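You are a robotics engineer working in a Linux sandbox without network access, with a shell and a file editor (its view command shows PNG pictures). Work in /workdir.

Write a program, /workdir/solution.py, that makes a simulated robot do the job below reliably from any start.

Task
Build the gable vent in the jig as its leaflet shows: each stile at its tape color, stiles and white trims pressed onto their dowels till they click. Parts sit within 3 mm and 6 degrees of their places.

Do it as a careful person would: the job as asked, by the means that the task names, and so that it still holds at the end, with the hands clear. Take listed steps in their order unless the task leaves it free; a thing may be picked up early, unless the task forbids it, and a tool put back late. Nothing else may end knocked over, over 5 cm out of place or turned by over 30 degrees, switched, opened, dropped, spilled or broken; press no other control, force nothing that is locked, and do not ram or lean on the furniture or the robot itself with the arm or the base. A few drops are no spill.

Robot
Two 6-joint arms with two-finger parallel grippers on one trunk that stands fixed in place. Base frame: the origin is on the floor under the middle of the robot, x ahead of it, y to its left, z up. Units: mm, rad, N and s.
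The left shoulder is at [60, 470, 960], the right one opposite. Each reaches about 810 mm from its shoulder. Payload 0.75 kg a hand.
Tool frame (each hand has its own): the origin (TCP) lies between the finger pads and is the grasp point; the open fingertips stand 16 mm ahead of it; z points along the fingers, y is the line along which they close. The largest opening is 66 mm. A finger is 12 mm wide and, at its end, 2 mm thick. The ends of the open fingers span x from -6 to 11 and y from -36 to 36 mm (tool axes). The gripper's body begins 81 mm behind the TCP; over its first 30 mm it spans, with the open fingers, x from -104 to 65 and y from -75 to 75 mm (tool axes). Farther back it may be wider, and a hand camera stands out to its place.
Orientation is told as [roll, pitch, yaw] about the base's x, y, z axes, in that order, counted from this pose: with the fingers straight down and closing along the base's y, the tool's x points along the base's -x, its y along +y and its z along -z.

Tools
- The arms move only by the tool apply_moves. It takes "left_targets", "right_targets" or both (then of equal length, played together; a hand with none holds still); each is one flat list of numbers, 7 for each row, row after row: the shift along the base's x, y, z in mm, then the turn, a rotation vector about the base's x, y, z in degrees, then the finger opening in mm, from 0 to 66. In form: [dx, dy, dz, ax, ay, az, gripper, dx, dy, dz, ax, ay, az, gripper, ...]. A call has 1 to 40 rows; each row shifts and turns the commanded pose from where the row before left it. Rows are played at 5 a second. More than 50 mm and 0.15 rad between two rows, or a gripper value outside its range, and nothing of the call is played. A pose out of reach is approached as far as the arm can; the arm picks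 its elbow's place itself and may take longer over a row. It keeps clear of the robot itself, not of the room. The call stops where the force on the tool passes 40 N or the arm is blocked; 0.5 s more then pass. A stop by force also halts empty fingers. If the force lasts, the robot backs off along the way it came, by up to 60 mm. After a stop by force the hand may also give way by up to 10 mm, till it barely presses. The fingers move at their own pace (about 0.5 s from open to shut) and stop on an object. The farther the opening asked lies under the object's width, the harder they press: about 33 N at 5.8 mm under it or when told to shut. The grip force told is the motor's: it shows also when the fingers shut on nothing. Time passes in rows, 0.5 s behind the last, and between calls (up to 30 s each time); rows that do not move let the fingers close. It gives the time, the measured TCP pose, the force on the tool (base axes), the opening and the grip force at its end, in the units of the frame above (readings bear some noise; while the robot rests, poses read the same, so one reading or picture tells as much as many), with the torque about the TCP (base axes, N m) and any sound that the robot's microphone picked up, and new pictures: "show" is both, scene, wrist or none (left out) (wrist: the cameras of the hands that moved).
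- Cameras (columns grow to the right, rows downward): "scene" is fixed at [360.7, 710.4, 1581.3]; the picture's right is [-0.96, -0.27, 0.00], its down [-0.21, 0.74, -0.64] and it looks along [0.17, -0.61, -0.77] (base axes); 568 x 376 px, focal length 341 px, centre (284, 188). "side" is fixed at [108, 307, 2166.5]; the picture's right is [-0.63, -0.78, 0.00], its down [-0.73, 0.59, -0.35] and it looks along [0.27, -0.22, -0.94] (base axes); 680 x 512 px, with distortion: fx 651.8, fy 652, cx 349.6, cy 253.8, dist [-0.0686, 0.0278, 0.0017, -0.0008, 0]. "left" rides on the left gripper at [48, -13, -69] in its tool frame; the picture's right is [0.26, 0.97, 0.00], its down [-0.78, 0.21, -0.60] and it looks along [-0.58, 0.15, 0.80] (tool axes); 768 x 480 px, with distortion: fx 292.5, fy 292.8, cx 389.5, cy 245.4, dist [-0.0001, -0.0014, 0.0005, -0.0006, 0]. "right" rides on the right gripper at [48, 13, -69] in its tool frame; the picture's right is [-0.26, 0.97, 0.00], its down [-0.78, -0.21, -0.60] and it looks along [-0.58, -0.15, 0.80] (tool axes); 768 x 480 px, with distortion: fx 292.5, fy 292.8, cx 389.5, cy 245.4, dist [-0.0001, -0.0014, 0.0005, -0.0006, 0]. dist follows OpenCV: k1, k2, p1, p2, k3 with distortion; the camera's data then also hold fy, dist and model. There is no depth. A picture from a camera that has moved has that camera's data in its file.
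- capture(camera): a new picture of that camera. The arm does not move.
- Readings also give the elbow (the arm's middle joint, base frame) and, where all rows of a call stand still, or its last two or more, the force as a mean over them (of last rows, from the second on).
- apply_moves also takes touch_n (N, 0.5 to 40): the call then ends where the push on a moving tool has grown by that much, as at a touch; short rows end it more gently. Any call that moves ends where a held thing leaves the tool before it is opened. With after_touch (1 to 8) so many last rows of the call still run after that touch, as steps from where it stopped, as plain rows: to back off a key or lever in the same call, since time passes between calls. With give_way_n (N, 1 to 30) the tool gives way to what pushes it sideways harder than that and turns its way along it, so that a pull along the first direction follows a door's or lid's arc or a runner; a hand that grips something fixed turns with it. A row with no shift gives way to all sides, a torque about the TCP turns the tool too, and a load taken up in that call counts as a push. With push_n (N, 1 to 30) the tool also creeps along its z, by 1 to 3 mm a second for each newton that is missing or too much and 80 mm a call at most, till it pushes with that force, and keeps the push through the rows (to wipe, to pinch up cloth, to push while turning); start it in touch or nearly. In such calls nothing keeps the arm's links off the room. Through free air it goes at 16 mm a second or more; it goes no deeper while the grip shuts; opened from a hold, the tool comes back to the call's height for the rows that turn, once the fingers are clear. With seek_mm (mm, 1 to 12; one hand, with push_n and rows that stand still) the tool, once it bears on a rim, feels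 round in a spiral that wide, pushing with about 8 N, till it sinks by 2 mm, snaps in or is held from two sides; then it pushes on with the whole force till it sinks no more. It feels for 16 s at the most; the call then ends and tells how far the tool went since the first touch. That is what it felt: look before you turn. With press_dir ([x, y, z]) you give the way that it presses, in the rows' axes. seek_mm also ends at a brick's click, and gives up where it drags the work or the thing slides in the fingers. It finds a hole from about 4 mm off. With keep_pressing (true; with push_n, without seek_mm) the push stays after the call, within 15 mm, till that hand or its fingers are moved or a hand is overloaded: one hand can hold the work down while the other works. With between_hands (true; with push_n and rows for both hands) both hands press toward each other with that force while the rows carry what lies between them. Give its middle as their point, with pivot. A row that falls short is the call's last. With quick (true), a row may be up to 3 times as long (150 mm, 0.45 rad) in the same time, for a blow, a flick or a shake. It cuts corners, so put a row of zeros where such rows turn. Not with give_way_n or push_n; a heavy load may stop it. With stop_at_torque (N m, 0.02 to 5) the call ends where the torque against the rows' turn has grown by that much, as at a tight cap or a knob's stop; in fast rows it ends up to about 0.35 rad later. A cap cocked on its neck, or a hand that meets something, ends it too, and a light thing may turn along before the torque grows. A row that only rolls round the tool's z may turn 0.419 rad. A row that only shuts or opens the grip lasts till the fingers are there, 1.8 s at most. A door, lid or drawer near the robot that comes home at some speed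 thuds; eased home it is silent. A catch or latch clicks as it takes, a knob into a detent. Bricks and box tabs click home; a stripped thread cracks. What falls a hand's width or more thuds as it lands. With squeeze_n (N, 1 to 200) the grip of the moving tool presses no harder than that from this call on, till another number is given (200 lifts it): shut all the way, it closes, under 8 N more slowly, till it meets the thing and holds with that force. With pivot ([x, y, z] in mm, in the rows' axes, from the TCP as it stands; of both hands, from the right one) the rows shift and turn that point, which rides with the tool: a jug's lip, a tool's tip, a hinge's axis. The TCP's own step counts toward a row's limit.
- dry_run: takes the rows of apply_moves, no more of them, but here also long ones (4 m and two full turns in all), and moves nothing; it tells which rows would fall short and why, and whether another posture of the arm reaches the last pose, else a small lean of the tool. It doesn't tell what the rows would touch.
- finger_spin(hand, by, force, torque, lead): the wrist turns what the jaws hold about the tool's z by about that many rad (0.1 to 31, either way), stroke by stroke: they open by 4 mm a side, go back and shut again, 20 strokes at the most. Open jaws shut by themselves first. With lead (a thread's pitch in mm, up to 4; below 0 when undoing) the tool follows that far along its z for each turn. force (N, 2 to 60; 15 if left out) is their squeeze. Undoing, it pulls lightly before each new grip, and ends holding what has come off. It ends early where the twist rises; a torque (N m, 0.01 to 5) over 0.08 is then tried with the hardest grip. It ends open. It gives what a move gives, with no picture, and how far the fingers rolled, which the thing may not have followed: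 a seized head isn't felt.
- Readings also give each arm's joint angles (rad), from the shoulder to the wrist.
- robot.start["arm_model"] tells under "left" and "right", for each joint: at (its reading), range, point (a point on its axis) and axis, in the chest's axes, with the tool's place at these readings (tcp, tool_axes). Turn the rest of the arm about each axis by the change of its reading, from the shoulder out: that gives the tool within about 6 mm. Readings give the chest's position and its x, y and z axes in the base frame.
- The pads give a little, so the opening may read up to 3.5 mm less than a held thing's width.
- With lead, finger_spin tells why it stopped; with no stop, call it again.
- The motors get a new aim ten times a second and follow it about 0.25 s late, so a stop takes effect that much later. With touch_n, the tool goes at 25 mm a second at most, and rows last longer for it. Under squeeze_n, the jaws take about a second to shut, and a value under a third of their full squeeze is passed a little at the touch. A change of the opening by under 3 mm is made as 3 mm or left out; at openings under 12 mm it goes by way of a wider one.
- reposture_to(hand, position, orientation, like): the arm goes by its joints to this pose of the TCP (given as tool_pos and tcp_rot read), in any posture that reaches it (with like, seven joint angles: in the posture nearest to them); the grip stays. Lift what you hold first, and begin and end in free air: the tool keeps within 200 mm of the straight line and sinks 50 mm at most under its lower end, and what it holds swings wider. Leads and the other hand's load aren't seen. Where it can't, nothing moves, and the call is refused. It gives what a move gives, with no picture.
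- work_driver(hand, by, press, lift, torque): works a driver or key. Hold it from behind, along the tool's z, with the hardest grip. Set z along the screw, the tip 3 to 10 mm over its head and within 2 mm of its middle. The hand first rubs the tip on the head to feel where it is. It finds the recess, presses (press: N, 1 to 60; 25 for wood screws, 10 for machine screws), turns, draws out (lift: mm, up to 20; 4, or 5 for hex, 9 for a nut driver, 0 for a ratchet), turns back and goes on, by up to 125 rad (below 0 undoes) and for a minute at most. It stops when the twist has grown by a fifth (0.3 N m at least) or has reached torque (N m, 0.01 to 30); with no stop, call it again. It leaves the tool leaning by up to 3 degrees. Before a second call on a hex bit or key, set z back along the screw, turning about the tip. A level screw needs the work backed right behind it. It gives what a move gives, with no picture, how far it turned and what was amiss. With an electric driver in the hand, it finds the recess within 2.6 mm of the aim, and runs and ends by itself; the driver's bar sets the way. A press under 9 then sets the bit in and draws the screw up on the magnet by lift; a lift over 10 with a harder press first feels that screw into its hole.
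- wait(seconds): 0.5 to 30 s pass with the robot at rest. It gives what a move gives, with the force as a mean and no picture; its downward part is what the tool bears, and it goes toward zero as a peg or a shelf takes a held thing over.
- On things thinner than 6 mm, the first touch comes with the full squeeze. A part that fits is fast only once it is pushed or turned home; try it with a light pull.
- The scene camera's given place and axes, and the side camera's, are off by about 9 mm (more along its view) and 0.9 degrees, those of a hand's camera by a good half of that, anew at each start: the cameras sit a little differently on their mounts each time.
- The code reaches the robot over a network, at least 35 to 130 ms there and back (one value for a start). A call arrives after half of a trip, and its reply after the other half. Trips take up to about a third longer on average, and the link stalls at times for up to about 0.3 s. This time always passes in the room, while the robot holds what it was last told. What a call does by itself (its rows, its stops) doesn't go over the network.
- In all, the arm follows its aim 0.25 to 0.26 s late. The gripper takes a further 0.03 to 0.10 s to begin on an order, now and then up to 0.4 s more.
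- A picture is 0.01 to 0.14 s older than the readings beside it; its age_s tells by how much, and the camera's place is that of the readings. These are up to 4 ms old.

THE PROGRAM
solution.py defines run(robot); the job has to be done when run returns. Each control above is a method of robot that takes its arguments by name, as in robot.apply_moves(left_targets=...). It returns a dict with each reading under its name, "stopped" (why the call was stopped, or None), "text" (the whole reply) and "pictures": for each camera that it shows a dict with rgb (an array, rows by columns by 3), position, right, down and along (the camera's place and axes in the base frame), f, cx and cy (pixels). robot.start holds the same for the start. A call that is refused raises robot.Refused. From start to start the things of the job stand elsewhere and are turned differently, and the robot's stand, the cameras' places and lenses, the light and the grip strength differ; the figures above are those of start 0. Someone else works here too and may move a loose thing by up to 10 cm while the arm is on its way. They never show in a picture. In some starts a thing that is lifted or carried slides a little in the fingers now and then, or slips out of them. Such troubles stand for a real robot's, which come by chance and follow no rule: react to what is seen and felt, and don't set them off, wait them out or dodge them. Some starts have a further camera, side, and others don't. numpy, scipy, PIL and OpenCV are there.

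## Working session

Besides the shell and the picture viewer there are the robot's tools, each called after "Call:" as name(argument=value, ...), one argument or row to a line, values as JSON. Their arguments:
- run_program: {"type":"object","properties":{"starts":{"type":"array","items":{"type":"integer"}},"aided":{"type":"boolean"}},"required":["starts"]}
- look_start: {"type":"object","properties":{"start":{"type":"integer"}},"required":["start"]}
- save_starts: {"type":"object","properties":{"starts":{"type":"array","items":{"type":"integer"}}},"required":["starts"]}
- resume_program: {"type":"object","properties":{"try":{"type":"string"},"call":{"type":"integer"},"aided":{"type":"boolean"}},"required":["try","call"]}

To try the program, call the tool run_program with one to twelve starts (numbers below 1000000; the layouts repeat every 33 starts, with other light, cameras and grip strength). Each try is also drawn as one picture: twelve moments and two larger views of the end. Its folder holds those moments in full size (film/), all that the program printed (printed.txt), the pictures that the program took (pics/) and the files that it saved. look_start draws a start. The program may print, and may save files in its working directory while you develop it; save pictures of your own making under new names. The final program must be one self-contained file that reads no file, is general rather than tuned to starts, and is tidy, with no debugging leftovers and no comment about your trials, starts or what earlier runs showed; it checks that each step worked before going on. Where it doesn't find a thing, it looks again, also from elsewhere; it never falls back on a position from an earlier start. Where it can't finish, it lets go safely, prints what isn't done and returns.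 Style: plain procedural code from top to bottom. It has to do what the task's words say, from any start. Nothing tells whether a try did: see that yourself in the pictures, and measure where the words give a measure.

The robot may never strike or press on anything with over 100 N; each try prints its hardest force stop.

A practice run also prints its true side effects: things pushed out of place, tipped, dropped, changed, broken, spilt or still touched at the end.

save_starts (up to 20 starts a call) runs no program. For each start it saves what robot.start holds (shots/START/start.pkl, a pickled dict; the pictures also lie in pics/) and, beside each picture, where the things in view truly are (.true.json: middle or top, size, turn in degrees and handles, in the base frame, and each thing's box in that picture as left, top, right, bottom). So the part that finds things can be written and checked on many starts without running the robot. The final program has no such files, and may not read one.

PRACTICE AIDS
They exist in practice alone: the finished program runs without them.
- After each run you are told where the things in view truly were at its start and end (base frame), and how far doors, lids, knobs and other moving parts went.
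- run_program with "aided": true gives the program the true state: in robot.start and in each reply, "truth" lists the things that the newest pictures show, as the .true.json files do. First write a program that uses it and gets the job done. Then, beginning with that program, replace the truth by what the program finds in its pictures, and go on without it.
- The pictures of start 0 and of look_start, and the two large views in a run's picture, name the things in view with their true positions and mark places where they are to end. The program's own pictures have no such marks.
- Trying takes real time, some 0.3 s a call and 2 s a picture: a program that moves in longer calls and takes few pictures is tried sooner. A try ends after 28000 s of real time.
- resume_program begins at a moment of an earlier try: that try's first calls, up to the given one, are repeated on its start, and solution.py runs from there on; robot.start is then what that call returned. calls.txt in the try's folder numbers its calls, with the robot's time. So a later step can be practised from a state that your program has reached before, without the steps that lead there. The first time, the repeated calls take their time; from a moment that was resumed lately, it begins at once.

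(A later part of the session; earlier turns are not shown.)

```bash
cd /workdir; cat dev/p3_vision.py dev/p4_arm.py
```

```text
# ---------------------------------------------------------------- pictures and edge fitting

def project(view, T, points):
    """Pixels and depths of base-frame points for a camera at T."""
    c = (points - T[:3, 3]) @ T[:3, :3]
    depth = c[..., 2]
    z = np.maximum(depth, 1.0)
    x, y = np.clip(c[..., 0] / z, -3, 3), np.clip(c[..., 1] / z, -3, 3)
    k1, k2, p1, p2 = view.dist[:4]
    r2 = np.minimum(x * x + y * y, view.widest)
    radial = 1 + k1 * r2 + k2 * r2 * r2
    xd = x * radial + 2 * p1 * x * y + p2 * (r2 + 2 * x * x)
    yd = y * radial + p1 * (r2 + 2 * y * y) + 2 * p2 * x * y
    return np.stack([view.fx * xd + view.cx, view.fy * yd + view.cy], -1), depth


def sample(image, pixels):
    shape = pixels.shape[:-1]
    grid = pixels.reshape(shape[0], -1, 2).astype(np.float32)
    out = cv2.remap(image, grid[..., 0], grid[..., 1], cv2.INTER_LINEAR, borderMode=cv2.BORDER_CONSTANT)
    return out.reshape(shape + image.shape[2:])


def ramp(x, low, high):
    return np.clip((x - low) / (high - low), 0, 1)


def make_view(picture):
    """A picture with its lens, its pose as told, and maps of brightness, tint and kind of stuff."""
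    rgb = picture["rgb"].astype(np.float32)
    h, w = rgb.shape[:2]
    u, _, vt = np.linalg.svd(np.column_stack([picture[k] for k in ("right", "down", "along")]))
    view = Bag(rgb=picture["rgb"], fx=picture["f"], fy=picture.get("fy", picture["f"]), w=w, h=h,
               cx=picture["cx"], cy=picture["cy"], dist=np.array(picture.get("dist", np.zeros(5)), float),
               told=pose(u @ vt, picture["position"]), free=np.ones((h, w), np.float32))
    view.T = view.told.copy()
    view.widest = 1.3 * (w * w + h * h) / (4 * view.fx ** 2)
    soft = np.log(cv2.GaussianBlur(rgb, (0, 0), 1.1) + 6)
    red, yellow = soft[..., 0] - soft[..., 1], soft[..., 1] - soft[..., 2]
    light = soft.mean(2)
    grey = (light > 4.1) & (light < 5.45) & (red > -0.05) & (red < 0.24) & (yellow > -0.05) & (yellow < 0.33)
    cast = (np.median(red[grey]), np.median(yellow[grey])) if grey.sum() > 5000 else (0.09, 0.15)
    red, yellow = red - cast[0], yellow - cast[1]
    view.light, view.red, view.yellow = light, red, yellow
    wood = ramp(red + 0.3 * yellow, 0.12, 0.24)
    view.stuff = np.dstack([
        wood,
        (1 - wood) * ramp(light, 4.0, 4.5) * (1 - ramp(np.abs(red), 0.15, 0.25)),
        ramp(-yellow, 0.25, 0.4) * ramp(-red, 0.15, 0.3),
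        ramp(-red, 0.25, 0.4) * ramp(yellow, 0.05, 0.2),
        ramp(red + yellow, 0.02, 0.12) * ramp(light, 3.8, 4.2),
        (1 - wood) * (1 - ramp(light, 4.5, 4.9))]).astype(np.float32)
    view.feature = np.dstack([np.sqrt(cv2.GaussianBlur(rgb, (0, 0), 0.6).mean(2) + 6) / 5.5,
                              1.6 * red, 0.8 * yellow]).astype(np.float32)
    return view


def hidden_by(planes, eye, points):
    """Which points lie behind one of the convex blocks, seen from the eye."""
    start = planes[..., :3] @ eye + planes[..., 3] + 0.25
    rate = (points - eye) @ planes[..., :3].transpose(0, 2, 1)
    t = -start[:, None, :] / np.where(np.abs(rate) < 1e-9, 1e-9, rate)
    enter = np.where(rate < 0, t, 0).max(2)
    leave = np.where(rate >= 0, t, 1).min(2)
    return (enter < np.minimum(leave, 1)).any(0)


def visible_edges(view, body, bodies, spacing=4.0):
    """The edge points of a body that the view should show, in the body's own axes."""
    s = body.shape
    eye = carry(inv(body.T), view.T[:3, 3])
    ray = unit(eye - s.at)
    f1, f2 = (s.n1 * ray).sum(1), (s.n2 * ray).sum(1)
    taped = (s.stuff == BLUE) | (s.stuff == GREEN)
    outline = (f1 > 0) != (f2 > 0)
    crease = (np.minimum(f1, f2) > 0.12) & ((s.n1 * s.n2).sum(1) < 0.5) & (s.stuff < PINE)
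    keep = np.where(taped, f1 > 0.15, outline | crease)
    out = unit(np.cross(s.along, ray))
    out *= np.sign((out * np.where(taped[:, None], s.n2, s.n1 + s.n2)).sum(1))[:, None]
    round_off = np.where(outline[:, None], out, unit(s.n1 + s.n2)) - s.n1 - s.n2
    at = s.at + s.bevel[:, None] * round_off
    pixels, depth = project(view, view.T, carry(body.T, at))
    step = np.linalg.norm(project(view, view.T, carry(body.T, at + 2 * s.along))[0] - pixels, axis=1)
    keep &= (depth > 15) & (step > 0.4) & (sample(view.free, pixels[:, None])[:, 0] > 0.99)
    keep &= (np.arange(len(at)) * 0.618034) % 1 < step / spacing
    index = np.flatnonzero(keep)
    for other in bodies:
        if len(index):
            to_other = inv(other.T) @ body.T
            lifted = s.at[index] + 0.2 * out[index]
            index = index[~hidden_by(other.shape.planes, carry(to_other, eye), carry(to_other, lifted))]
    return Bag(view=view, body=body, at=at[index], along=s.along[index], out=out[index],
               stuff=s.stuff[index], outline=(outline | taped)[index],
               weight=np.clip(step[index] / spacing, 1, 2.5))


def draw_edges(e):
    """Where the edge points fall in the picture, and the outward normals there."""
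    view, T = e.view, e.body.T
    e.pixel, depth = project(view, view.T, carry(T, e.at))
    e.zoom = np.clip(view.fx / np.maximum(depth, 1), 0.9, 4.0)
    tangent = unit(project(view, view.T, carry(T, e.at + 0.5 * e.along))[0] - e.pixel)
    e.normal = np.column_stack([-tangent[:, 1], tangent[:, 0]])
    outward = project(view, view.T, carry(T, e.at + 0.5 * e.out))[0] - e.pixel
    e.normal *= np.where((e.normal * outward).sum(1) < 0, -1, 1)[:, None]
    return tangent


def edge_rates(e, centre):
    """How the edge points move across their edges as the body shifts, and turns about the centre."""
    X = carry(e.body.T, e.at)
    pixels = project(e.view, e.view.T, X + 0.1 * np.eye(4, 3)[:, None])[0]
    slope = 10 * ((pixels[:3] - pixels[3]) * e.normal).sum(2).T
    return np.hstack([slope, np.cross(X - centre, slope)])


def in_pixels(e, width):
    return np.clip(width * e.zoom, 1.0, 20.0)


def search_edges(e, width):
    """For each edge point: places across the edge where the picture has a fitting step, with scores."""
    view, tangent = e.view, draw_edges(e)
    reach = int(2.5 * in_pixels(e, width).max() + 2)
    offsets = np.arange(-reach - 3, reach + 4.0)
    across = e.pixel[:, None] + offsets[None, :, None] * e.normal[:, None]
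    strips = [sample(view.feature, across + k * tangent[:, None]) for k in (-2.5, -1, 1, 2.5)]
    profile = np.mean(strips, 0)
    size = np.linalg.norm(profile[:, 2:] - profile[:, :-2], axis=2)
    lengthwise = np.linalg.norm(strips[0] - strips[3], axis=2)[:, 1:-1]
    left, mid, right = size[:, 1:-3], size[:, 2:-2], size[:, 3:-1]
    peak = (mid > left) & (mid >= right)
    e.offset = offsets[3:-3] + np.clip(0.5 * (right - left) / np.maximum(2 * mid - left - right, 1e-6), -0.5, 0.5)
    own = np.zeros(across.shape[:2], np.float32)
    for stuff in np.unique(e.stuff):
        rows = e.stuff == stuff
        own[rows] = sample(np.ascontiguousarray(view.stuff[..., stuff]), across[rows])
    inner, outer = np.maximum(own[:, :-6], own[:, 1:-5]), own[:, 6:]
    brighter = ramp(profile[:, 1:-5, 0] - profile[:, 5:-1, 0], -0.05, 0.1)
    darker = ramp(profile[:, 5:-1, 0] - profile[:, 1:-5, 0], 0.05, 0.4)
    contrast = np.select([e.stuff[:, None] == WHITE, e.stuff[:, None] == DARK],
                         [0.2 + 0.8 * brighter, darker], 1 - 0.45 * outer)
    likely = inner * np.where(e.outline[:, None], contrast, 0.6 * outer)
    free = sample(view.free, across)
    strength = np.maximum(mid - 0.7 * lengthwise[:, 2:-2] - 0.015, 0)
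    e.score = peak * likely * strength / (strength + 0.07) * (np.minimum(free[:, :-6], free[:, 6:]) > 0.99)


def matched(e, width):
    """Distance to the likeliest steps near each edge point, and how much that match counts."""
    pixel = project(e.view, e.view.T, carry(e.body.T, e.at))[0]
    miss = e.offset - ((pixel - e.pixel) * e.normal).sum(1)[:, None]
    pull = e.score * np.exp(-0.5 * (miss / in_pixels(e, width)[:, None]) ** 2)
    total = (pull * e.score).sum(1)
    return (pull * e.score * miss).sum(1) / (total + 1e-9), pull.max(1)


def cross_matrix(v):
    return np.array([[0, -v[2], v[1]], [v[2], 0, -v[0]], [-v[1], v[0], 0]])


def tie(node, sigma, to=None, about=(0, 0, 0), axes=np.eye(3)):
    """A prior that keeps a view or body where it is now, alone or relative to another one.

    sigma: mm along and degrees about the axes, at the point `about`; both are given in the node's frame."""
    sigma = np.repeat(sigma, 3) if len(sigma) == 2 else np.array(sigma, float)
    return Bag(node=node, to=to, T=node.T.copy() if to is None else inv(to.T) @ node.T, axes=axes,
               about=np.array(about, float), sigma=np.r_[sigma[:3], np.radians(sigma[3:])])


def fit(views, bodies, ties, widths, others=()):
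    """Moves the tied views and bodies till the bodies' edges lie on the pictures' edges.

    The widths (mm) tell how far from an edge its match is sought, stage by stage."""
    nodes = list({id(t.node): t.node for t in ties}.values())
    slot = {id(n): slice(6 * i, 6 * i + 6) for i, n in enumerate(nodes)}
    centre = np.mean([b.T[:3, 3] for b in bodies], 0)
    edges, H, strain = [], np.eye(6 * len(nodes)), 0.0
    for stage, width in enumerate(widths):
        if stage % 2 == 0:
            edges = [visible_edges(v, b, list(bodies) + list(others), 4.0 if width < 3 else 7.0)
                     for v in views for b in bodies if id(v) in slot or id(b) in slot]
            edges = [e for e in edges if len(e.at)]
        for e in edges:
            search_edges(e, width)
        for _ in range(4):
            H, g, strain = np.zeros((6 * len(nodes),) * 2), np.zeros(6 * len(nodes)), 0.0
            for e in edges:
                miss, weight = matched(e, width)
                rates = edge_rates(e, centre)
                J = np.zeros((len(rates), len(g)))
                for node, sign in ((e.body, 1), (e.view, -1)):
                    if id(node) in slot:
                        J[:, slot[id(node)]] = sign * rates
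                weight = weight * e.weight / (2.1 * in_pixels(e, width)) ** 2
                H += J.T @ (J * weight[:, None])
                g += J.T @ (weight * miss)
            for t in ties:
                want = t.T if t.to is None else t.to.T @ t.T
                at, axes = carry(t.node.T, t.about), (want[:3, :3] @ t.axes).T
                miss = np.r_[axes @ (carry(want, t.about) - at), axes @ rotvec(want @ inv(t.node.T))] / t.sigma
                rate = np.block([[axes, -axes @ cross_matrix(at - centre)], [np.zeros((3, 3)), axes]])
                J = np.zeros((6, len(g)))
                for node, sign in ((t.node, 1), (t.to, -1)):
                    if id(node) in slot:
                        J[:, slot[id(node)]] = sign * rate / t.sigma[:, None]
                H += J.T @ J
                g += J.T @ miss
                strain += miss @ miss
            step = np.linalg.solve(H, g)
            for n in nodes:
                n.T = nudged(n.T, step[slot[id(n)]], centre)
    result = Bag(edges=edges, strain=strain, spread=np.linalg.inv(H), slot=slot, centre=centre, total=0.0)
    for e in edges:
        e.hit = matched(e, 0.7)[1]
        result.total += (e.hit * e.weight).sum()
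    return result


def support(result, body=None, view=None):
    """Share and number of edge points that were found again in the pictures."""
    hits = [e.hit > 0.12 for e in result.edges if (body is None or e.body is body) and (view is None or e.view is view)]
    hits = np.concatenate(hits) if hits else np.zeros(0)
    return hits.sum() / max(len(hits), 1), int(hits.sum())




# ---------------------------------------------------------------- the arms

UPPER_ARM = np.array([60.0, 0.0, 300.0])
FOREARM = 300.0
HAND = 199.7
WIDE_OPEN = 66.0
FINGER_TIP = 16.0
JOINT_LOW = np.array([-2.9, -1.7, 0.42, -2.9, 0.2, -2.95])
JOINT_HIGH = np.array([2.9, 1.19, 2.7, 2.9, 2.12, 2.95])
LEVERS = np.array([600.0, 600.0, 400.0, 200.0, 200.0, 80.0])


def turns(axis, angles):
    """Rotation matrices about y (1) or z (2)."""
    i, j = (2, 0) if axis == 1 else (0, 1)
    R = np.zeros(np.shape(angles) + (3, 3))
    R[..., axis, axis] = 1
    R[..., i, i] = R[..., j, j] = np.cos(angles)
    R[..., j, i] = np.sin(angles)
    R[..., i, j] = -np.sin(angles)
    return R


def chain(arm, q):
    """Elbow, wrist and tool pose for joint angles, as the robot itself reckons them."""
    A = turns(2, q[..., 0]) @ turns(1, q[..., 1])
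    elbow = arm.shoulder + A @ UPPER_ARM
    A = A @ turns(1, q[..., 2])
    wrist = elbow + FOREARM * A[..., 2]
    A = A @ turns(2, q[..., 3]) @ turns(1, q[..., 4]) @ turns(2, q[..., 5])
    T = np.zeros(q.shape[:-1] + (4, 4))
    T[..., :3, :3], T[..., :3, 3], T[..., 3, 3] = A, wrist + HAND * A[..., 2], 1
    return elbow, wrist, T


def solve(arm, T):
    """Joint angles (elbow up) for tool poses as the robot reckons them; too far gives a straight elbow."""
    w = T[..., :3, 3] - HAND * T[..., :3, 2] - arm.shoulder
    out, far, upper = np.hypot(w[..., 0], w[..., 1]), np.linalg.norm(w, axis=-1), np.linalg.norm(UPPER_ARM)
    swing = np.arctan2(w[..., 1], w[..., 0])
    lift = np.arctan2(out, w[..., 2]) - np.arccos(np.clip((upper ** 2 + far ** 2 - FOREARM ** 2) / (2 * upper * far), -1, 1))
    fore = np.arctan2(out - upper * np.sin(lift), w[..., 2] - upper * np.cos(lift))
    lift = lift - np.arctan2(UPPER_ARM[0], UPPER_ARM[2])
    M = np.swapaxes(turns(2, swing) @ turns(1, fore), -1, -2) @ T[..., :3, :3]
    return np.stack([swing, lift, fore - lift, np.arctan2(M[..., 1, 2], M[..., 0, 2]),
                     np.arccos(np.clip(M[..., 2, 2], -1, 1)), np.arctan2(M[..., 2, 1], -M[..., 2, 0])], -1)


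def tool_at(arm, q=None):
    """Where the tool really is at these joint readings."""
    return arm.base @ chain(arm, (arm.q if q is None else q) + arm.offsets)[2]


def joints_for(arm, T):
    q = solve(arm, inv(arm.base) @ T) - arm.offsets
    return (q + np.pi) % (2 * np.pi) - np.pi


def leeway(q):
    """How far (rad) the joints stay inside their working range; below zero is out of reach."""
    return np.minimum(q - JOINT_LOW, JOINT_HIGH - q).min(-1)


def take_readings(arm, reply):
    R = Rotation.from_euler("xyz", reply[arm.side + "_tcp_rot"]).as_matrix() @ np.diag([-1.0, 1.0, -1.0])
    arm.read = pose(R, reply[arm.side + "_tool_pos"])
    mirror = -1 if arm.side == "left" else 1
    arm.joints = [float(a) for a in reply[arm.side + "_joint angles"]]
    coarse = np.delete(arm.joints, 2) * [mirror, 1, 1, mirror, 1, mirror]
    fine = solve(arm, arm.read)
    arm.q = fine if np.abs(fine - coarse).max() < 0.02 else coarse
    arm.opening = reply[arm.side + "_opening"]
    arm.squeeze = reply[arm.side + "_grip_force"]
    arm.force = np.array(reply[arm.side + "_wrist_force"], float)


def make_arm(side, start):
    arm = Bag(side=side, shoulder=np.array([60.0, 470.0 if side == "left" else -470.0, 960.0]),
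              base=np.eye(4), offsets=np.zeros(6), errors=np.zeros(18), sights=[], fingers_seen=None,
              sag=np.zeros(6), way=np.zeros(6), grip=WIDE_OPEN, held=None, hold=None, width=0.0, claims=[], unsure=True)
    take_readings(arm, start)
    view = make_view(start["pictures"][side])
    arm.lens = {k: getattr(view, k) for k in ("fx", "fy", "cx", "cy", "w", "h", "dist", "widest")}
    arm.told_mount = inv(arm.read) @ view.told
    arm.mount = arm.told_mount.copy()
    return arm


def set_errors(arm, errors):
    """Errors of the stand (6), the joints' zeros (6) and the camera's mount (6), each in units of its usual size."""
    size = np.r_[7, 7, 7, np.radians([0.5, 0.5, 0.5, 1, 1, 1, 3, 3, 4]), 4, 4, 8, np.radians([0.6, 0.6, 0.6])]
    x = errors * size
    arm.errors = errors
    arm.base = nudged(np.eye(4), x[:6], arm.shoulder)
    arm.offsets = x[6:12]
    arm.mount = arm.told_mount @ nudged(np.eye(4), x[12:], np.zeros(3))


def pose_miss(A, B, centre):
    D = A @ inv(B)
    return np.r_[carry(D, centre) - centre, cv2.Rodrigues(D[:3, :3])[0].ravel()]


def note_sight(world, view, result):
    """Keeps a camera pose that was measured against the frame, for the calibration of its arm."""
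    spread = result.spread[result.slot[id(view)], result.slot[id(view)]]
    lever = np.eye(6)
    lever[:3, 3:] = cross_matrix(carry(view.T, (0, 0, 85)) - result.centre)
    spread = spread + lever @ np.diag([0.5] * 3 + [np.radians(0.12)] * 3) ** 2 @ lever.T
    to_frame = inv(world.frame.T)
    view.arm.sights.append(Bag(q=view.q, T=to_frame @ view.T, centre=carry(to_frame, result.centre),
                               weight=np.linalg.cholesky(np.linalg.inv(spread)).T))


def sight_misses(arm, frame_pose):
    cameras = tool_at(arm, np.array([s.q for s in arm.sights]).reshape(-1, 6)) @ arm.mount
    misses = [s.weight @ pose_miss(T, frame_pose @ s.T, carry(frame_pose, s.centre)) for s, T in zip(arm.sights, cameras)]
    if arm.fingers_seen is not None:
        miss = pose_miss(inv(arm.mount), inv(arm.fingers_seen), carry(inv(arm.mount), (0, 0, FINGER_TIP)))
        misses.append(miss / np.r_[0.5, 0.5, 1.5, np.radians([0.8, 0.8, 0.5])])
    return np.concatenate([m / (1 + m @ m / 40) ** 0.25 for m in misses] + [arm.errors])


def calibrate(world, arms, move_frame=False):
    """Fits the arms' errors (and at first the frame's place) to all that their cameras have measured."""
    start = world.frame.T

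    def misses(x):
        if move_frame:
            world.frame.T = shift(10 * x[-3], 10 * x[-2], 0) @ start @ spin(EZ, x[-1])
        for i, arm in enumerate(arms):
            set_errors(arm, x[18 * i:18 * i + 18].copy())
        return np.concatenate([sight_misses(arm, world.frame.T) for arm in arms] + [0.01 * x[-3:]])

    x = np.concatenate([arm.errors for arm in arms] + [np.zeros(3)])
    misses(least_squares(misses, x, max_nfev=6).x)
```

```bash
cd /workdir; cat dev/p5_move.py dev/p6_look.py
```

```text
# ---------------------------------------------------------------- keeping clear

def finger_corners(opening, side, back=-81.0, grow=0.0):
    return np.array([(x * (5 + 0.22 * (FINGER_TIP - z) + grow), side * (opening / 2 + y), z + (z > 0) * grow)
                     for z in (FINGER_TIP, back) for x in (-1, 1)
                     for y in (-grow, 2.1 + 0.366 * (FINGER_TIP - z) + grow)])


def finger_balls(opening):
    """Points (x, y, z, radius) that outline the two fingers."""
    balls = []
    for z in (16, 9, 2, -6, -15, -26, -38, -52, -67):
        half, thick = 5 + 0.22 * (FINGER_TIP - z), 2.1 + 0.366 * (FINGER_TIP - z)
        r = thick / 2
        for x in (-max(half - r, 0.4 * half), max(half - r, 0.4 * half)):
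            balls += [(x, side * (opening / 2 + r), z - (z > 15) * r, r) for side in (-1, 1)]
    return np.array(balls)


BODY_BALLS = np.array([(0, y, -103, 27) for y in (-56, -28, 0, 28, 56)]
                      + [(x, 0, z, 28) for x in (-82, -45) for z in (-104, -130)]
                      + [(50, 0, -76, 25), (42, 0, -108, 25), (0, 0, -140, 38), (0, 0, -175, 40)], float)


def part_balls(shape):
    size = shape.hi - shape.lo
    r = size.min() / 2
    spots = [np.linspace(lo + r, hi - r, int(np.ceil((hi - lo - 2 * r) / max(1.5 * r, 14))) + 1)
             for lo, hi in zip(shape.lo, shape.hi)]
    points = np.stack(np.meshgrid(*spots), -1).reshape(-1, 3)
    return np.column_stack([points, np.full(len(points), 1.15 * r)])


def placed_balls(T, balls):
    centres = balls[:, :3] @ np.swapaxes(T[..., :3, :3], -1, -2) + T[..., None, :3, 3]
    return np.concatenate([centres, np.broadcast_to(balls[:, 3:], centres.shape[:-1] + (1,))], -1)


def hand_balls(opening, held=None, hold=None):
    balls = [finger_balls(opening), BODY_BALLS]
    if held is not None:
        balls.append(placed_balls(hold, part_balls(held.shape)))
    return np.vstack(balls)


def arm_balls(arm, q, hand):
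    """Balls over the hand (given in tool axes) and the arm's links, for joint readings q."""
    elbow, wrist, T = chain(arm, q + arm.offsets)
    links = [wrist + t * (elbow - wrist) for t in (0, 0.25, 0.5, 0.75, 1)] + [0.75 * elbow + 0.25 * arm.shoulder]
    links = carry(arm.base, np.stack(links, -2))
    links = np.concatenate([links, np.full(links.shape[:-1] + (1,), 48.0)], -1)
    return np.concatenate([placed_balls(arm.base @ T, hand), links], -2)


def boxes_of(bodies):
    """The bodies' bounding boxes, ready for box_clearance."""
    rows = [(b.T[:3, :3], carry(b.T, (lo + hi) / 2), (hi - lo) / 2) for b in bodies for lo, hi in b.shape.boxes]
    return Bag(axes=np.hstack([R for R, _, _ in rows]), middle=np.concatenate([c @ R for R, c, _ in rows]),
               half=np.concatenate([h for _, _, h in rows]))


def box_clearance(balls, boxes):
    d = np.abs(balls[..., :3].astype(np.float32) @ boxes.axes.astype(np.float32) - boxes.middle.astype(np.float32))
    d = (d - boxes.half.astype(np.float32)).reshape(d.shape[:-1] + (-1, 3))
    deepest = np.maximum(np.maximum(d[..., 0], d[..., 1]), d[..., 2])
    d = np.maximum(d, 0) ** 2
    d = np.sqrt(d[..., 0] + d[..., 1] + d[..., 2]) + np.minimum(deepest, 0)
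    return (d.min(-1) - balls[..., 3]).min(-1)


def ball_clearance(balls, others):
    d2 = (balls[..., :3] ** 2).sum(-1)[..., None] + (others[:, :3] ** 2).sum(-1) - 2 * balls[..., :3] @ others[:, :3].T
    return ((np.sqrt(np.maximum(d2, 0)) - others[:, 3]).min(-1) - balls[..., 3]).min(-1)


def other_arm(world, arm):
    return world.arms[1] if arm is world.arms[0] else world.arms[0]


def standing(world, but=()):
    """All that stands or lies about, apart from what the hands hold."""
    skip = {id(b) for b in but} | {id(arm.held) for arm in world.arms}
    return [b for b in world.fixtures + world.parts if id(b) not in skip]


def room_clearance(world, balls, but=()):
    return np.minimum(box_clearance(balls, boxes_of(standing(world, but))), (balls[..., 2] - balls[..., 3]).min(-1) - TABLE_Z)


def own_balls(arm, q=None):
    return arm_balls(arm, arm.q if q is None else q, hand_balls(max(arm.opening, arm.grip), arm.held, arm.hold))


def clearance(world, arm, q):
    """Room (mm) round an arm and its load at joint readings q, from the other arm too."""
    balls, other = own_balls(arm, q), other_arm(world, arm)
    taken = own_balls(other, np.array([other.q] + other.claims)).reshape(-1, 4)
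    return np.minimum(room_clearance(world, balls), ball_clearance(balls, taken))


def route(world, arm, goal, margin=25.0):
    """Corners of a way in joint space that keeps clear of everything, or None."""
    ends = np.array([arm.q, goal])
    end_room, end_spots = clearance(world, arm, ends), tool_at(arm, ends)[:, :3, 3]

    def clear(a, b):
        q = np.linspace(a, b, int(np.abs((b - a) * LEVERS).sum() / 25) + 2)
        away = np.linalg.norm(tool_at(arm, q)[:, None, :3, 3] - end_spots, axis=2)
        need = np.minimum(margin, (end_room - 3 + 0.15 * away).min(1))
        return all((clearance(world, arm, q[k::4]) >= need[k::4]).all() for k in range(min(4, len(q))))

    if clear(*ends):
        return [goal]
    sides = []
    for end in ends:
        T = tool_at(arm, end)
        moved = [shift(0, 0, up) @ T @ shift(0, 0, -back) for up, back in ((50, 0), (0, 70), (50, 70), (120, 60), (60, 160))]
        sides.append([end] + [q for q in joints_for(arm, np.array(moved)) if leeway(q) > 0 and clear(end, q)])
    pairs = sorted(((i + j, i, j) for i in range(len(sides[0])) for j in range(len(sides[1]))))[1:]
    for _, i, j in pairs:
        if clear(sides[0][i], sides[1][j]):
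            return [sides[0][i]] * (i > 0) + [sides[1][j]] * (j > 0) + [goal]
    for size in np.linspace(0.2, 1.0, 120):
        i, j = (int(world.dice.integers(len(s))) for s in sides)
        via = ends[0] + world.dice.random(6) * (ends[1] - ends[0]) + size * world.dice.normal([0, -0.4, 0.1, 0, 0, 0], 0.4)
        if leeway(via) > 0 and clear(sides[0][i], via) and clear(via, sides[1][j]):
            return [sides[0][i]] * (i > 0) + [via] + [sides[1][j]] * (j > 0) + [goal]
    return None


# ---------------------------------------------------------------- moving
# A joint stands off its command by its sag and, against its way of moving, by the play that friction gives it.

PLAY = np.array([4.0, 10.0, 6.5, 1.5, 1.0, 3.0]) / 1000


class Setback(Exception):
    """A step did not go as planned."""


def note_reply(world, reply):
    for arm in world.arms:
        take_readings(arm, reply)
        if arm.held is not None:
            arm.held.T = tool_at(arm) @ arm.hold


def send(world, arm, aims, **options):
    """Plays commanded poses, one a row. Gives the reason if the robot stopped early."""
    rows, last = [], arm.aim
    for T in aims:
        step = np.r_[T[:3, 3] - last[:3, 3], np.degrees(rotvec(T @ inv(last)))]
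        n = int(max(np.linalg.norm(step[:3]) / 48, np.linalg.norm(step[3:]) / 8.3)) + 1
        rows += [np.r_[step / n, arm.grip]] * n
        last = T
    for first in range(0, len(rows), 40):
        targets = {arm.side + "_targets": np.concatenate(rows[first:first + 40]).tolist()}
        reply = world.robot.apply_moves(**targets, **options)
        note_reply(world, reply)
        world.snaps += sum(line.count("snap") + line.count("click") for line in reply["text"].splitlines() if line.startswith("heard"))
        if reply["stopped"]:
            arm.aim, arm.unsure = arm.read.copy(), True
            return reply["stopped"]
        if "out of reach" in reply["text"]:
            guess_command(arm)
            return "out of reach"
    arm.aim = last
    if "push_n" in options:
        guess_command(arm)
    return None


def usual_sag(q):
    upper, fore = np.sin(q[..., 1] + 0.2), np.sin(q[..., 1] + q[..., 2])
    none = np.zeros_like(upper)
    return -np.stack([none, 7 * upper + 11 * fore, 14 * fore, none, none, none], -1) / 1000


def follow(world, arm, path, learn=0.5):
    """Takes the joints through these readings, one a row, allowing for sag and play."""
    start, way, last, aims = arm.q, arm.way, arm.q, []
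    for q in path:
        way, last = np.where(np.abs(q - last) * LEVERS > 0.1, np.sign(q - last), way), q
        aims.append(q + usual_sag(q) + arm.sag + way * PLAY)
    aims = np.array(aims)
    aims[:, 2] = np.maximum(aims[:, 2], 0.25)
    stopped = send(world, arm, chain(arm, aims)[2])
    world.log.append((arm.side, start, path[-1], arm.q, solve(arm, arm.aim), way, arm.force, stopped))  #dev
    for hand in world.arms:
        if hand.held is not None and hand.opening < min(hand.width, np.min(hand.held.shape.hi - hand.held.shape.lo)) - 4.2:
            part, hand.held = hand.held, None
            part.astray = True
            raise Setback("the %s has slipped out of the %s hand" % (part.kind, hand.side))
    if stopped:
        raise Setback(stopped)
    arm.way = way
    arm.sag = np.clip(arm.sag + learn * (path[-1] - arm.q), -0.02, 0.02)


def eased(n):
    t = np.arange(1, n + 1) / n
    return 0.5 * t + 0.5 * t * t * (3 - 2 * t)


def swing(world, arm, goal):
    """Moves to joint readings on a straight line in joint space."""
    if arm.unsure:
        take_command(world, arm)
    poses = tool_at(arm, np.linspace(arm.q, goal, 9))
    far, turn = np.sum([gap(a, b) for a, b in zip(poses, poses[1:])], 0)
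    pace = 1.0 if arm.held is None else 0.7
    n = int(max(far / 36, turn / 6.2) / pace) + 1
    follow(world, arm, arm.q + eased(n)[:, None] * (goal - arm.q))
    arm.unsure |= gap(tool_at(arm), poses[-1])[0] > 9 or np.abs(arm.q - goal).max() > 0.035


def travel(world, arm, T):
    """Takes the tool to a pose in free air, round whatever is in the way."""
    goal = joints_for(arm, T)
    if leeway(goal) < -0.03:
        raise Setback("out of reach")
    make_room(world, arm, [T])
    corners = route(world, arm, goal)
    if corners is None:
        park(world, other_arm(world, arm))
        corners = route(world, arm, goal) or route(world, arm, goal, 10.0)
    if corners is None:
        raise Setback("no free way")
    for q in corners:
        swing(world, arm, q)


def park(world, arm):
    """Draws an arm back to its own side."""
    outward = 1 if arm.side == "left" else -1
    rest = np.array([-0.25 * outward, -0.25, 1.85, 0, 1.5, 0])
    for q in route(world, arm, rest) or route(world, arm, rest, 10.0) or []:
        swing(world, arm, q)


def between(A, B, t):
    step = np.r_[B[:3, 3] - A[:3, 3], rotvec(B @ inv(A))]
    return np.array([nudged(A, k * step, A[:3, 3]) for k in t])


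def glide(world, arm, *poses, pace=12.0, learn=0.5):
    """Moves the tool on straight lines through these poses, by so many mm a row."""
    corners, lines = [tool_at(arm), *poses], []
    for A, B in zip(corners, corners[1:]):
        far, turn = gap(A, B)
        lines.append(between(A, B, eased(int(max(far, 3 * turn) / pace) + 1)))
    path = joints_for(arm, np.concatenate(lines))
    if np.abs(np.diff(np.vstack([arm.q, path]), axis=0)).max() > 0.6:
        raise Setback("the wrist would have to turn over")
    follow(world, arm, path, learn)


def tool_miss(arm, T):
    """How far the fingers, or the ends of what they hold, are from where they would be with the tool at T."""
    spots = np.array([(-15.0, 0, 0), (15, 0, 16)])
    if arm.held is not None:
        spots = carry(arm.hold, [arm.held.shape.lo * (0.7, 0, 0), arm.held.shape.hi * (0.7, 0, 0)])
    return np.linalg.norm(carry(tool_at(arm), spots) - carry(T, spots), axis=1).max()


def settle(world, arm, T, within=0.9, tries=6):
    """Corrects the joints till the tool stands at T. Gives what is left of the miss."""
    goal = joints_for(arm, T)
    for _ in range(tries):
        if tool_miss(arm, T) < within:
            break
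        follow(world, arm, [goal], learn=0.5)
    return tool_miss(arm, T)


def hover(world, arm, T, within=1.2, pace=8.0):
    """Glides to a pose in free air and makes sure that the tool has got there."""
    for _ in range(2):
        if arm.unsure:
            take_command(world, arm)
        glide(world, arm, T, pace=pace)
        if settle(world, arm, T, within, 4) < within + 1.5:
            return
        arm.unsure = True
    raise Setback("the %s hand does not get to its place" % arm.side)


def set_grip(world, arm, opening, **options):
    arm.grip = float(np.clip(opening, 0, WIDE_OPEN))
    send(world, arm, [arm.aim] * 3, **options)


def guess_command(arm):
    arm.aim = chain(arm, arm.q + usual_sag(arm.q) + arm.sag)[2]
    arm.unsure = True


def take_command(world, arm):
    """Makes the commanded pose a known one that leaves the arm where it is."""
    arm.sag = np.zeros(6)
    guess_command(arm)
    angles = Rotation.from_matrix(arm.aim[:3, :3] @ np.diag([-1.0, 1.0, -1.0])).as_euler("xyz")
    try:
        note_reply(world, world.robot.reposture_to(hand=arm.side, position=arm.aim[:3, 3].tolist(),
                                                   orientation=angles.tolist(), like=list(arm.joints)))
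    except world.robot.Refused:
        print("      reposture refused")  #dev
        return
    arm.unsure = False


def make_room(world, arm, tools):
    """Draws the other arm back if it is in the way of these tool poses."""
    other = other_arm(world, arm)
    if other.held is None and ball_clearance(own_balls(arm, joints_for(arm, np.array(tools))), own_balls(other)).min() < 25:
        park(world, other)


# ---------------------------------------------------------------- looking with the hands' cameras

def blank_out(view, points):
    """Marks what a convex thing with these corners covers as unusable in the view."""
    local = carry(inv(view.T), points)
    near, far = local[local[:, 2] < 8], local[local[:, 2] >= 8]
    if len(far):
        t = (far[:, None, 2:] - 8) / (far[:, None, 2:] - near[None, :, 2:])
        local = np.vstack([far, (far[:, None] + t * (near[None] - far[:, None])).reshape(-1, 3)])
        pixels = local[:, :2] / local[:, 2:] * (view.fx, view.fy) + (view.cx, view.cy)
        cv2.fillConvexPoly(view.free, cv2.convexHull(np.clip(pixels, -9000, 9000).astype(np.int32)), 0.0)


def mask_arms(world, view):
    view.free[:] = 1
    view.free[:4] = view.free[-4:] = view.free[:, :4] = view.free[:, -4:] = 0
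    tool = view.T @ inv(view.arm.mount)
    for side in (-1, 1):
        blank_out(view, carry(tool, finger_corners(view.opening, side, -50.0, 1.5)))
        blank_out(view, carry(tool, box(-30, 30, side * (view.opening / 2 + 2), side * (view.opening / 2 + 42), -85, -48)))
    other = other_arm(world, view.arm)
    for side in (-1, 1):
        blank_out(view, carry(tool_at(other), finger_corners(other.opening, side, grow=2.0)))
    for ball in arm_balls(other, other.q, BODY_BALLS):
        blank_out(view, ball[:3] + 1.1 * ball[3] * BALL_CORNERS)


BALL_CORNERS = unit([(x, y, z) for x in (-1, 0, 1) for y in (-1, 0, 1) for z in (-1, 0, 1) if x or y or z])


def take_view(world, arm):
    view = make_view(world.robot.capture(camera=arm.side)["pictures"][arm.side])
    view.arm, view.q, view.opening, view.T = arm, arm.q, arm.opening, tool_at(arm) @ arm.mount
    mask_arms(world, view)
    return view


def camera_towards(arm, eyes, target, rolls, above=20.0):
    """Tool poses with the camera at the eyes, seeing the target so many degrees above the picture's middle."""
    along = unit(target - eyes)
    down = unit(EX - along * along[..., :1])
    T = np.zeros(eyes.shape[:-1] + (4, 4))
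    T[..., :3, :3] = np.stack([np.cross(down, along), down, along], -1) @ turns(2, np.radians(rolls))
    T[..., :3, 3], T[..., 3, 3] = eyes, 1
    return T @ spin(EX, -above) @ inv(arm.mount)


def imagined_view(world, arm, q):
    view = Bag(**arm.lens, arm=arm, opening=arm.grip, T=tool_at(arm, q) @ arm.mount)
    view.free = np.ones((view.h, view.w), np.float32)
    mask_arms(world, view)
    return view


def insight(world, view, body, centre):
    """How much a view would tell about a body's pose, as an information matrix."""
    e = visible_edges(view, body, [b for b in world.fixtures + world.parts if b.solid], 8.0)
    if len(e.at) < 4:
        return np.zeros((6, 6))
    draw_edges(e)
    rates = edge_rates(e, centre)
    return rates.T @ (rates * (e.weight * np.where(e.outline, 0.25, 0.08))[:, None])


def doubt_left(information, body):
    """The rms error (mm) at the ends of a body that this information leaves."""
    spread = np.linalg.inv(information + np.diag([0.1] * 3 + [800.0] * 3))
    reach = cross_matrix(0.6 * body.shape.hi[0] * body.T[:3, 0])
    return np.sqrt(np.trace(spread[:3, :3] + reach @ spread[3:, 3:] @ reach.T + 200 * spread[3:, 3:]))


def view_points(world, arm, target, distances, tilts=(5, 75), count=900):
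    """Joint readings with room round the arm from which its camera sees the target."""
    tilt, bearing = np.radians(world.dice.uniform(*tilts, count)), world.dice.uniform(0, 2 * np.pi, count)
    eyes = target + world.dice.uniform(*distances, (count, 1)) * np.column_stack(
        [np.sin(tilt) * np.cos(bearing), np.sin(tilt) * np.sin(bearing), np.cos(tilt)])
    q = joints_for(arm, camera_towards(arm, eyes, target, world.dice.uniform(-180, 180, count)))
    q = q[(leeway(q) > 0.04) & (np.abs(q[:, 3]) < 1.9) & (q[:, 4] > 0.35)]
    return q[clearance(world, arm, q) > 28] if len(q) else q


def go_and_look(world, arm, body, earlier=(), against=None, distances=(130, 300)):
    """Takes a picture from where it tells most about a body's pose, beyond what earlier views tell."""
    centre = middle_of(body)
    known = sum((insight(world, v, body, centre) for v in earlier), np.zeros((6, 6)))
    options = []
    for q in [arm.q] + list(view_points(world, arm, centre, distances)[:40]):
        view = imagined_view(world, arm, q)
        information = insight(world, view, body, centre)
        if against is not None:
            anchor = sum(insight(world, view, b, centre) for b in against) + np.diag([0.4] * 3 + [2e4] * 3)
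            information = information - information @ np.linalg.solve(information + anchor, information)
        options.append((doubt_left(known + information, body) * (1 + 0.03 * np.abs(q - arm.q).max()), len(options), q))
    for _, index, q in sorted(options)[:6]:
        corners = route(world, arm, q) if index else []
        if corners is not None:
            for corner in corners:
                swing(world, arm, corner)
            break
    return take_view(world, arm)


def finger_shape():
    shape = build_shape([(finger_corners(WIDE_OPEN, side, -12.0), DARK) for side in (-1, 1)])
    keep = np.r_[np.flatnonzero(shape.at[:, 2] > -11.9), np.repeat(np.flatnonzero(shape.at[:, 2] > 15.9), 3)]
    for field in ("at", "along", "n1", "n2", "stuff", "bevel"):
        setattr(shape, field, getattr(shape, field)[keep])
    return shape


def measure_fingers(arm, views):
    """Finds the open fingertips in the hand's own pictures, which ties the camera to the tool."""
    views = [Bag(**{**vars(v), "T": np.eye(4), "free": np.ones_like(v.free)}) for v in views]
    best = None
    for depth in (-7, 0, 7):
        fingers = Bag(shape=finger_shape(), T=inv(arm.mount))
        prior = tie(fingers, (5, 0.5))
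        fingers.T = shift(0, 0, depth) @ fingers.T
        result = fit(views, [fingers], [prior], (14, 10, 6, 3, 1.5, 1))
        if support(result)[0] > 0.6 and (best is None or result.total > best):
            best, arm.fingers_seen = result.total, inv(fingers.T)


def sight_frame(world, view, doubt=(10, 5)):
    """Measures a view's pose against the frame. Gives whether that worked."""
    start = view.T
    widths = (12, 8, 5, 3, 1.5, 1, 0.6, 0.6)
    result = fit([view], [world.frame], [tie(view, doubt, about=(0, 0, 85))], widths, [b for b in standing(world, [world.frame]) if b.solid])
    share, count = support(result)
    world.note("sight", view, result, share, count, result.strain)  #dev
    if share < 0.55 or count < 120 or result.strain > 40:
        view.T = start
        return False
    note_sight(world, view, result)
    return True


FINE = (1.8, 1.2, 0.8, 0.5)
COARSE = (6, 4, 2.5, 1.5, 0.8, 0.5)


def view_tie(view):
    return tie(view, (1.4, 0.3), about=(0, 0, 85))


def built(world, but=None):
    return [world.frame] + [p for p in world.parts if p.placed and p is not but]


def fit_from(world, part, starts, views, prior, anchors=(), enough=0.75):
    """Fits a part from several first guesses and keeps the best. Gives the share of its edges found.

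    With anchors, the views are corrected by what they show of those; without, the first view is taken as it is."""
    told, best = [v.T for v in views], None
    dump_fit(world, part, starts, views, prior, anchors)  #dev
    others = [b for b in standing(world, [part, *anchors]) if b.solid]
    for start, widths in [(starts[0], FINE)] + [(start, COARSE) for start in starts]:
        part.T = start
        for view, T in zip(views, told):
            view.T = T
        ties = [tie(part, **prior)] + [view_tie(v) for v in views[not anchors:]]
        result = fit(views, [part, *anchors], ties, widths, others)
        share, count = support(result, part)
        merit = share * min(1, count / 60) - result.strain / 400
        if best is None or merit > best[0]:
            best = merit, part.T, [v.T for v in views]
            kept = result, share, count, result.strain  #dev
        if merit > enough:
            break
    part.T = best[1]
    for view, T in zip(views, best[2]):
        view.T = T
    for view in views:  #dev
        world.note("fit", view, kept[0], part.kind, view.arm.side, *support(kept[0], part, view), *kept[1:])  #dev
    return best[0]


def see_held(world, arm, views, anchors=()):
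    """Measures how the part sits in the hand; it may have slid or turned between the pads."""
    part, tool, grasp = arm.held, tool_at(arm), inv(arm.hold)
    skew = 1.5 if arm.opening > 7 else 4.0
    prior = dict(sigma=(4, 2, 4, skew, 5, skew), about=grasp[:3, 3], axes=grasp[:3, :3])
    slides = [(0, 0, 0), (0, 0, 8), (0, 0, -8), (0, 8, 0), (10, 0, 0), (-10, 0, 0), (0, 8, 16), (0, 8, -16), (0, 16, 0), (0, 0, 26), (0, 0, -26)]
    starts = [tool @ shift(x, 0, z + 6) @ spin(EY, turn) @ shift(0, 0, -6) @ arm.hold for x, z, turn in slides]
    if fit_from(world, part, starts, views, prior, anchors, 0.72) < 0.42:
        part.T = tool @ arm.hold
        raise Setback("the %s is not seen in the hand" % part.kind)
    print("      hold change", err6(part.T, tool @ arm.hold))  #dev
    arm.hold = inv(tool) @ part.T
```

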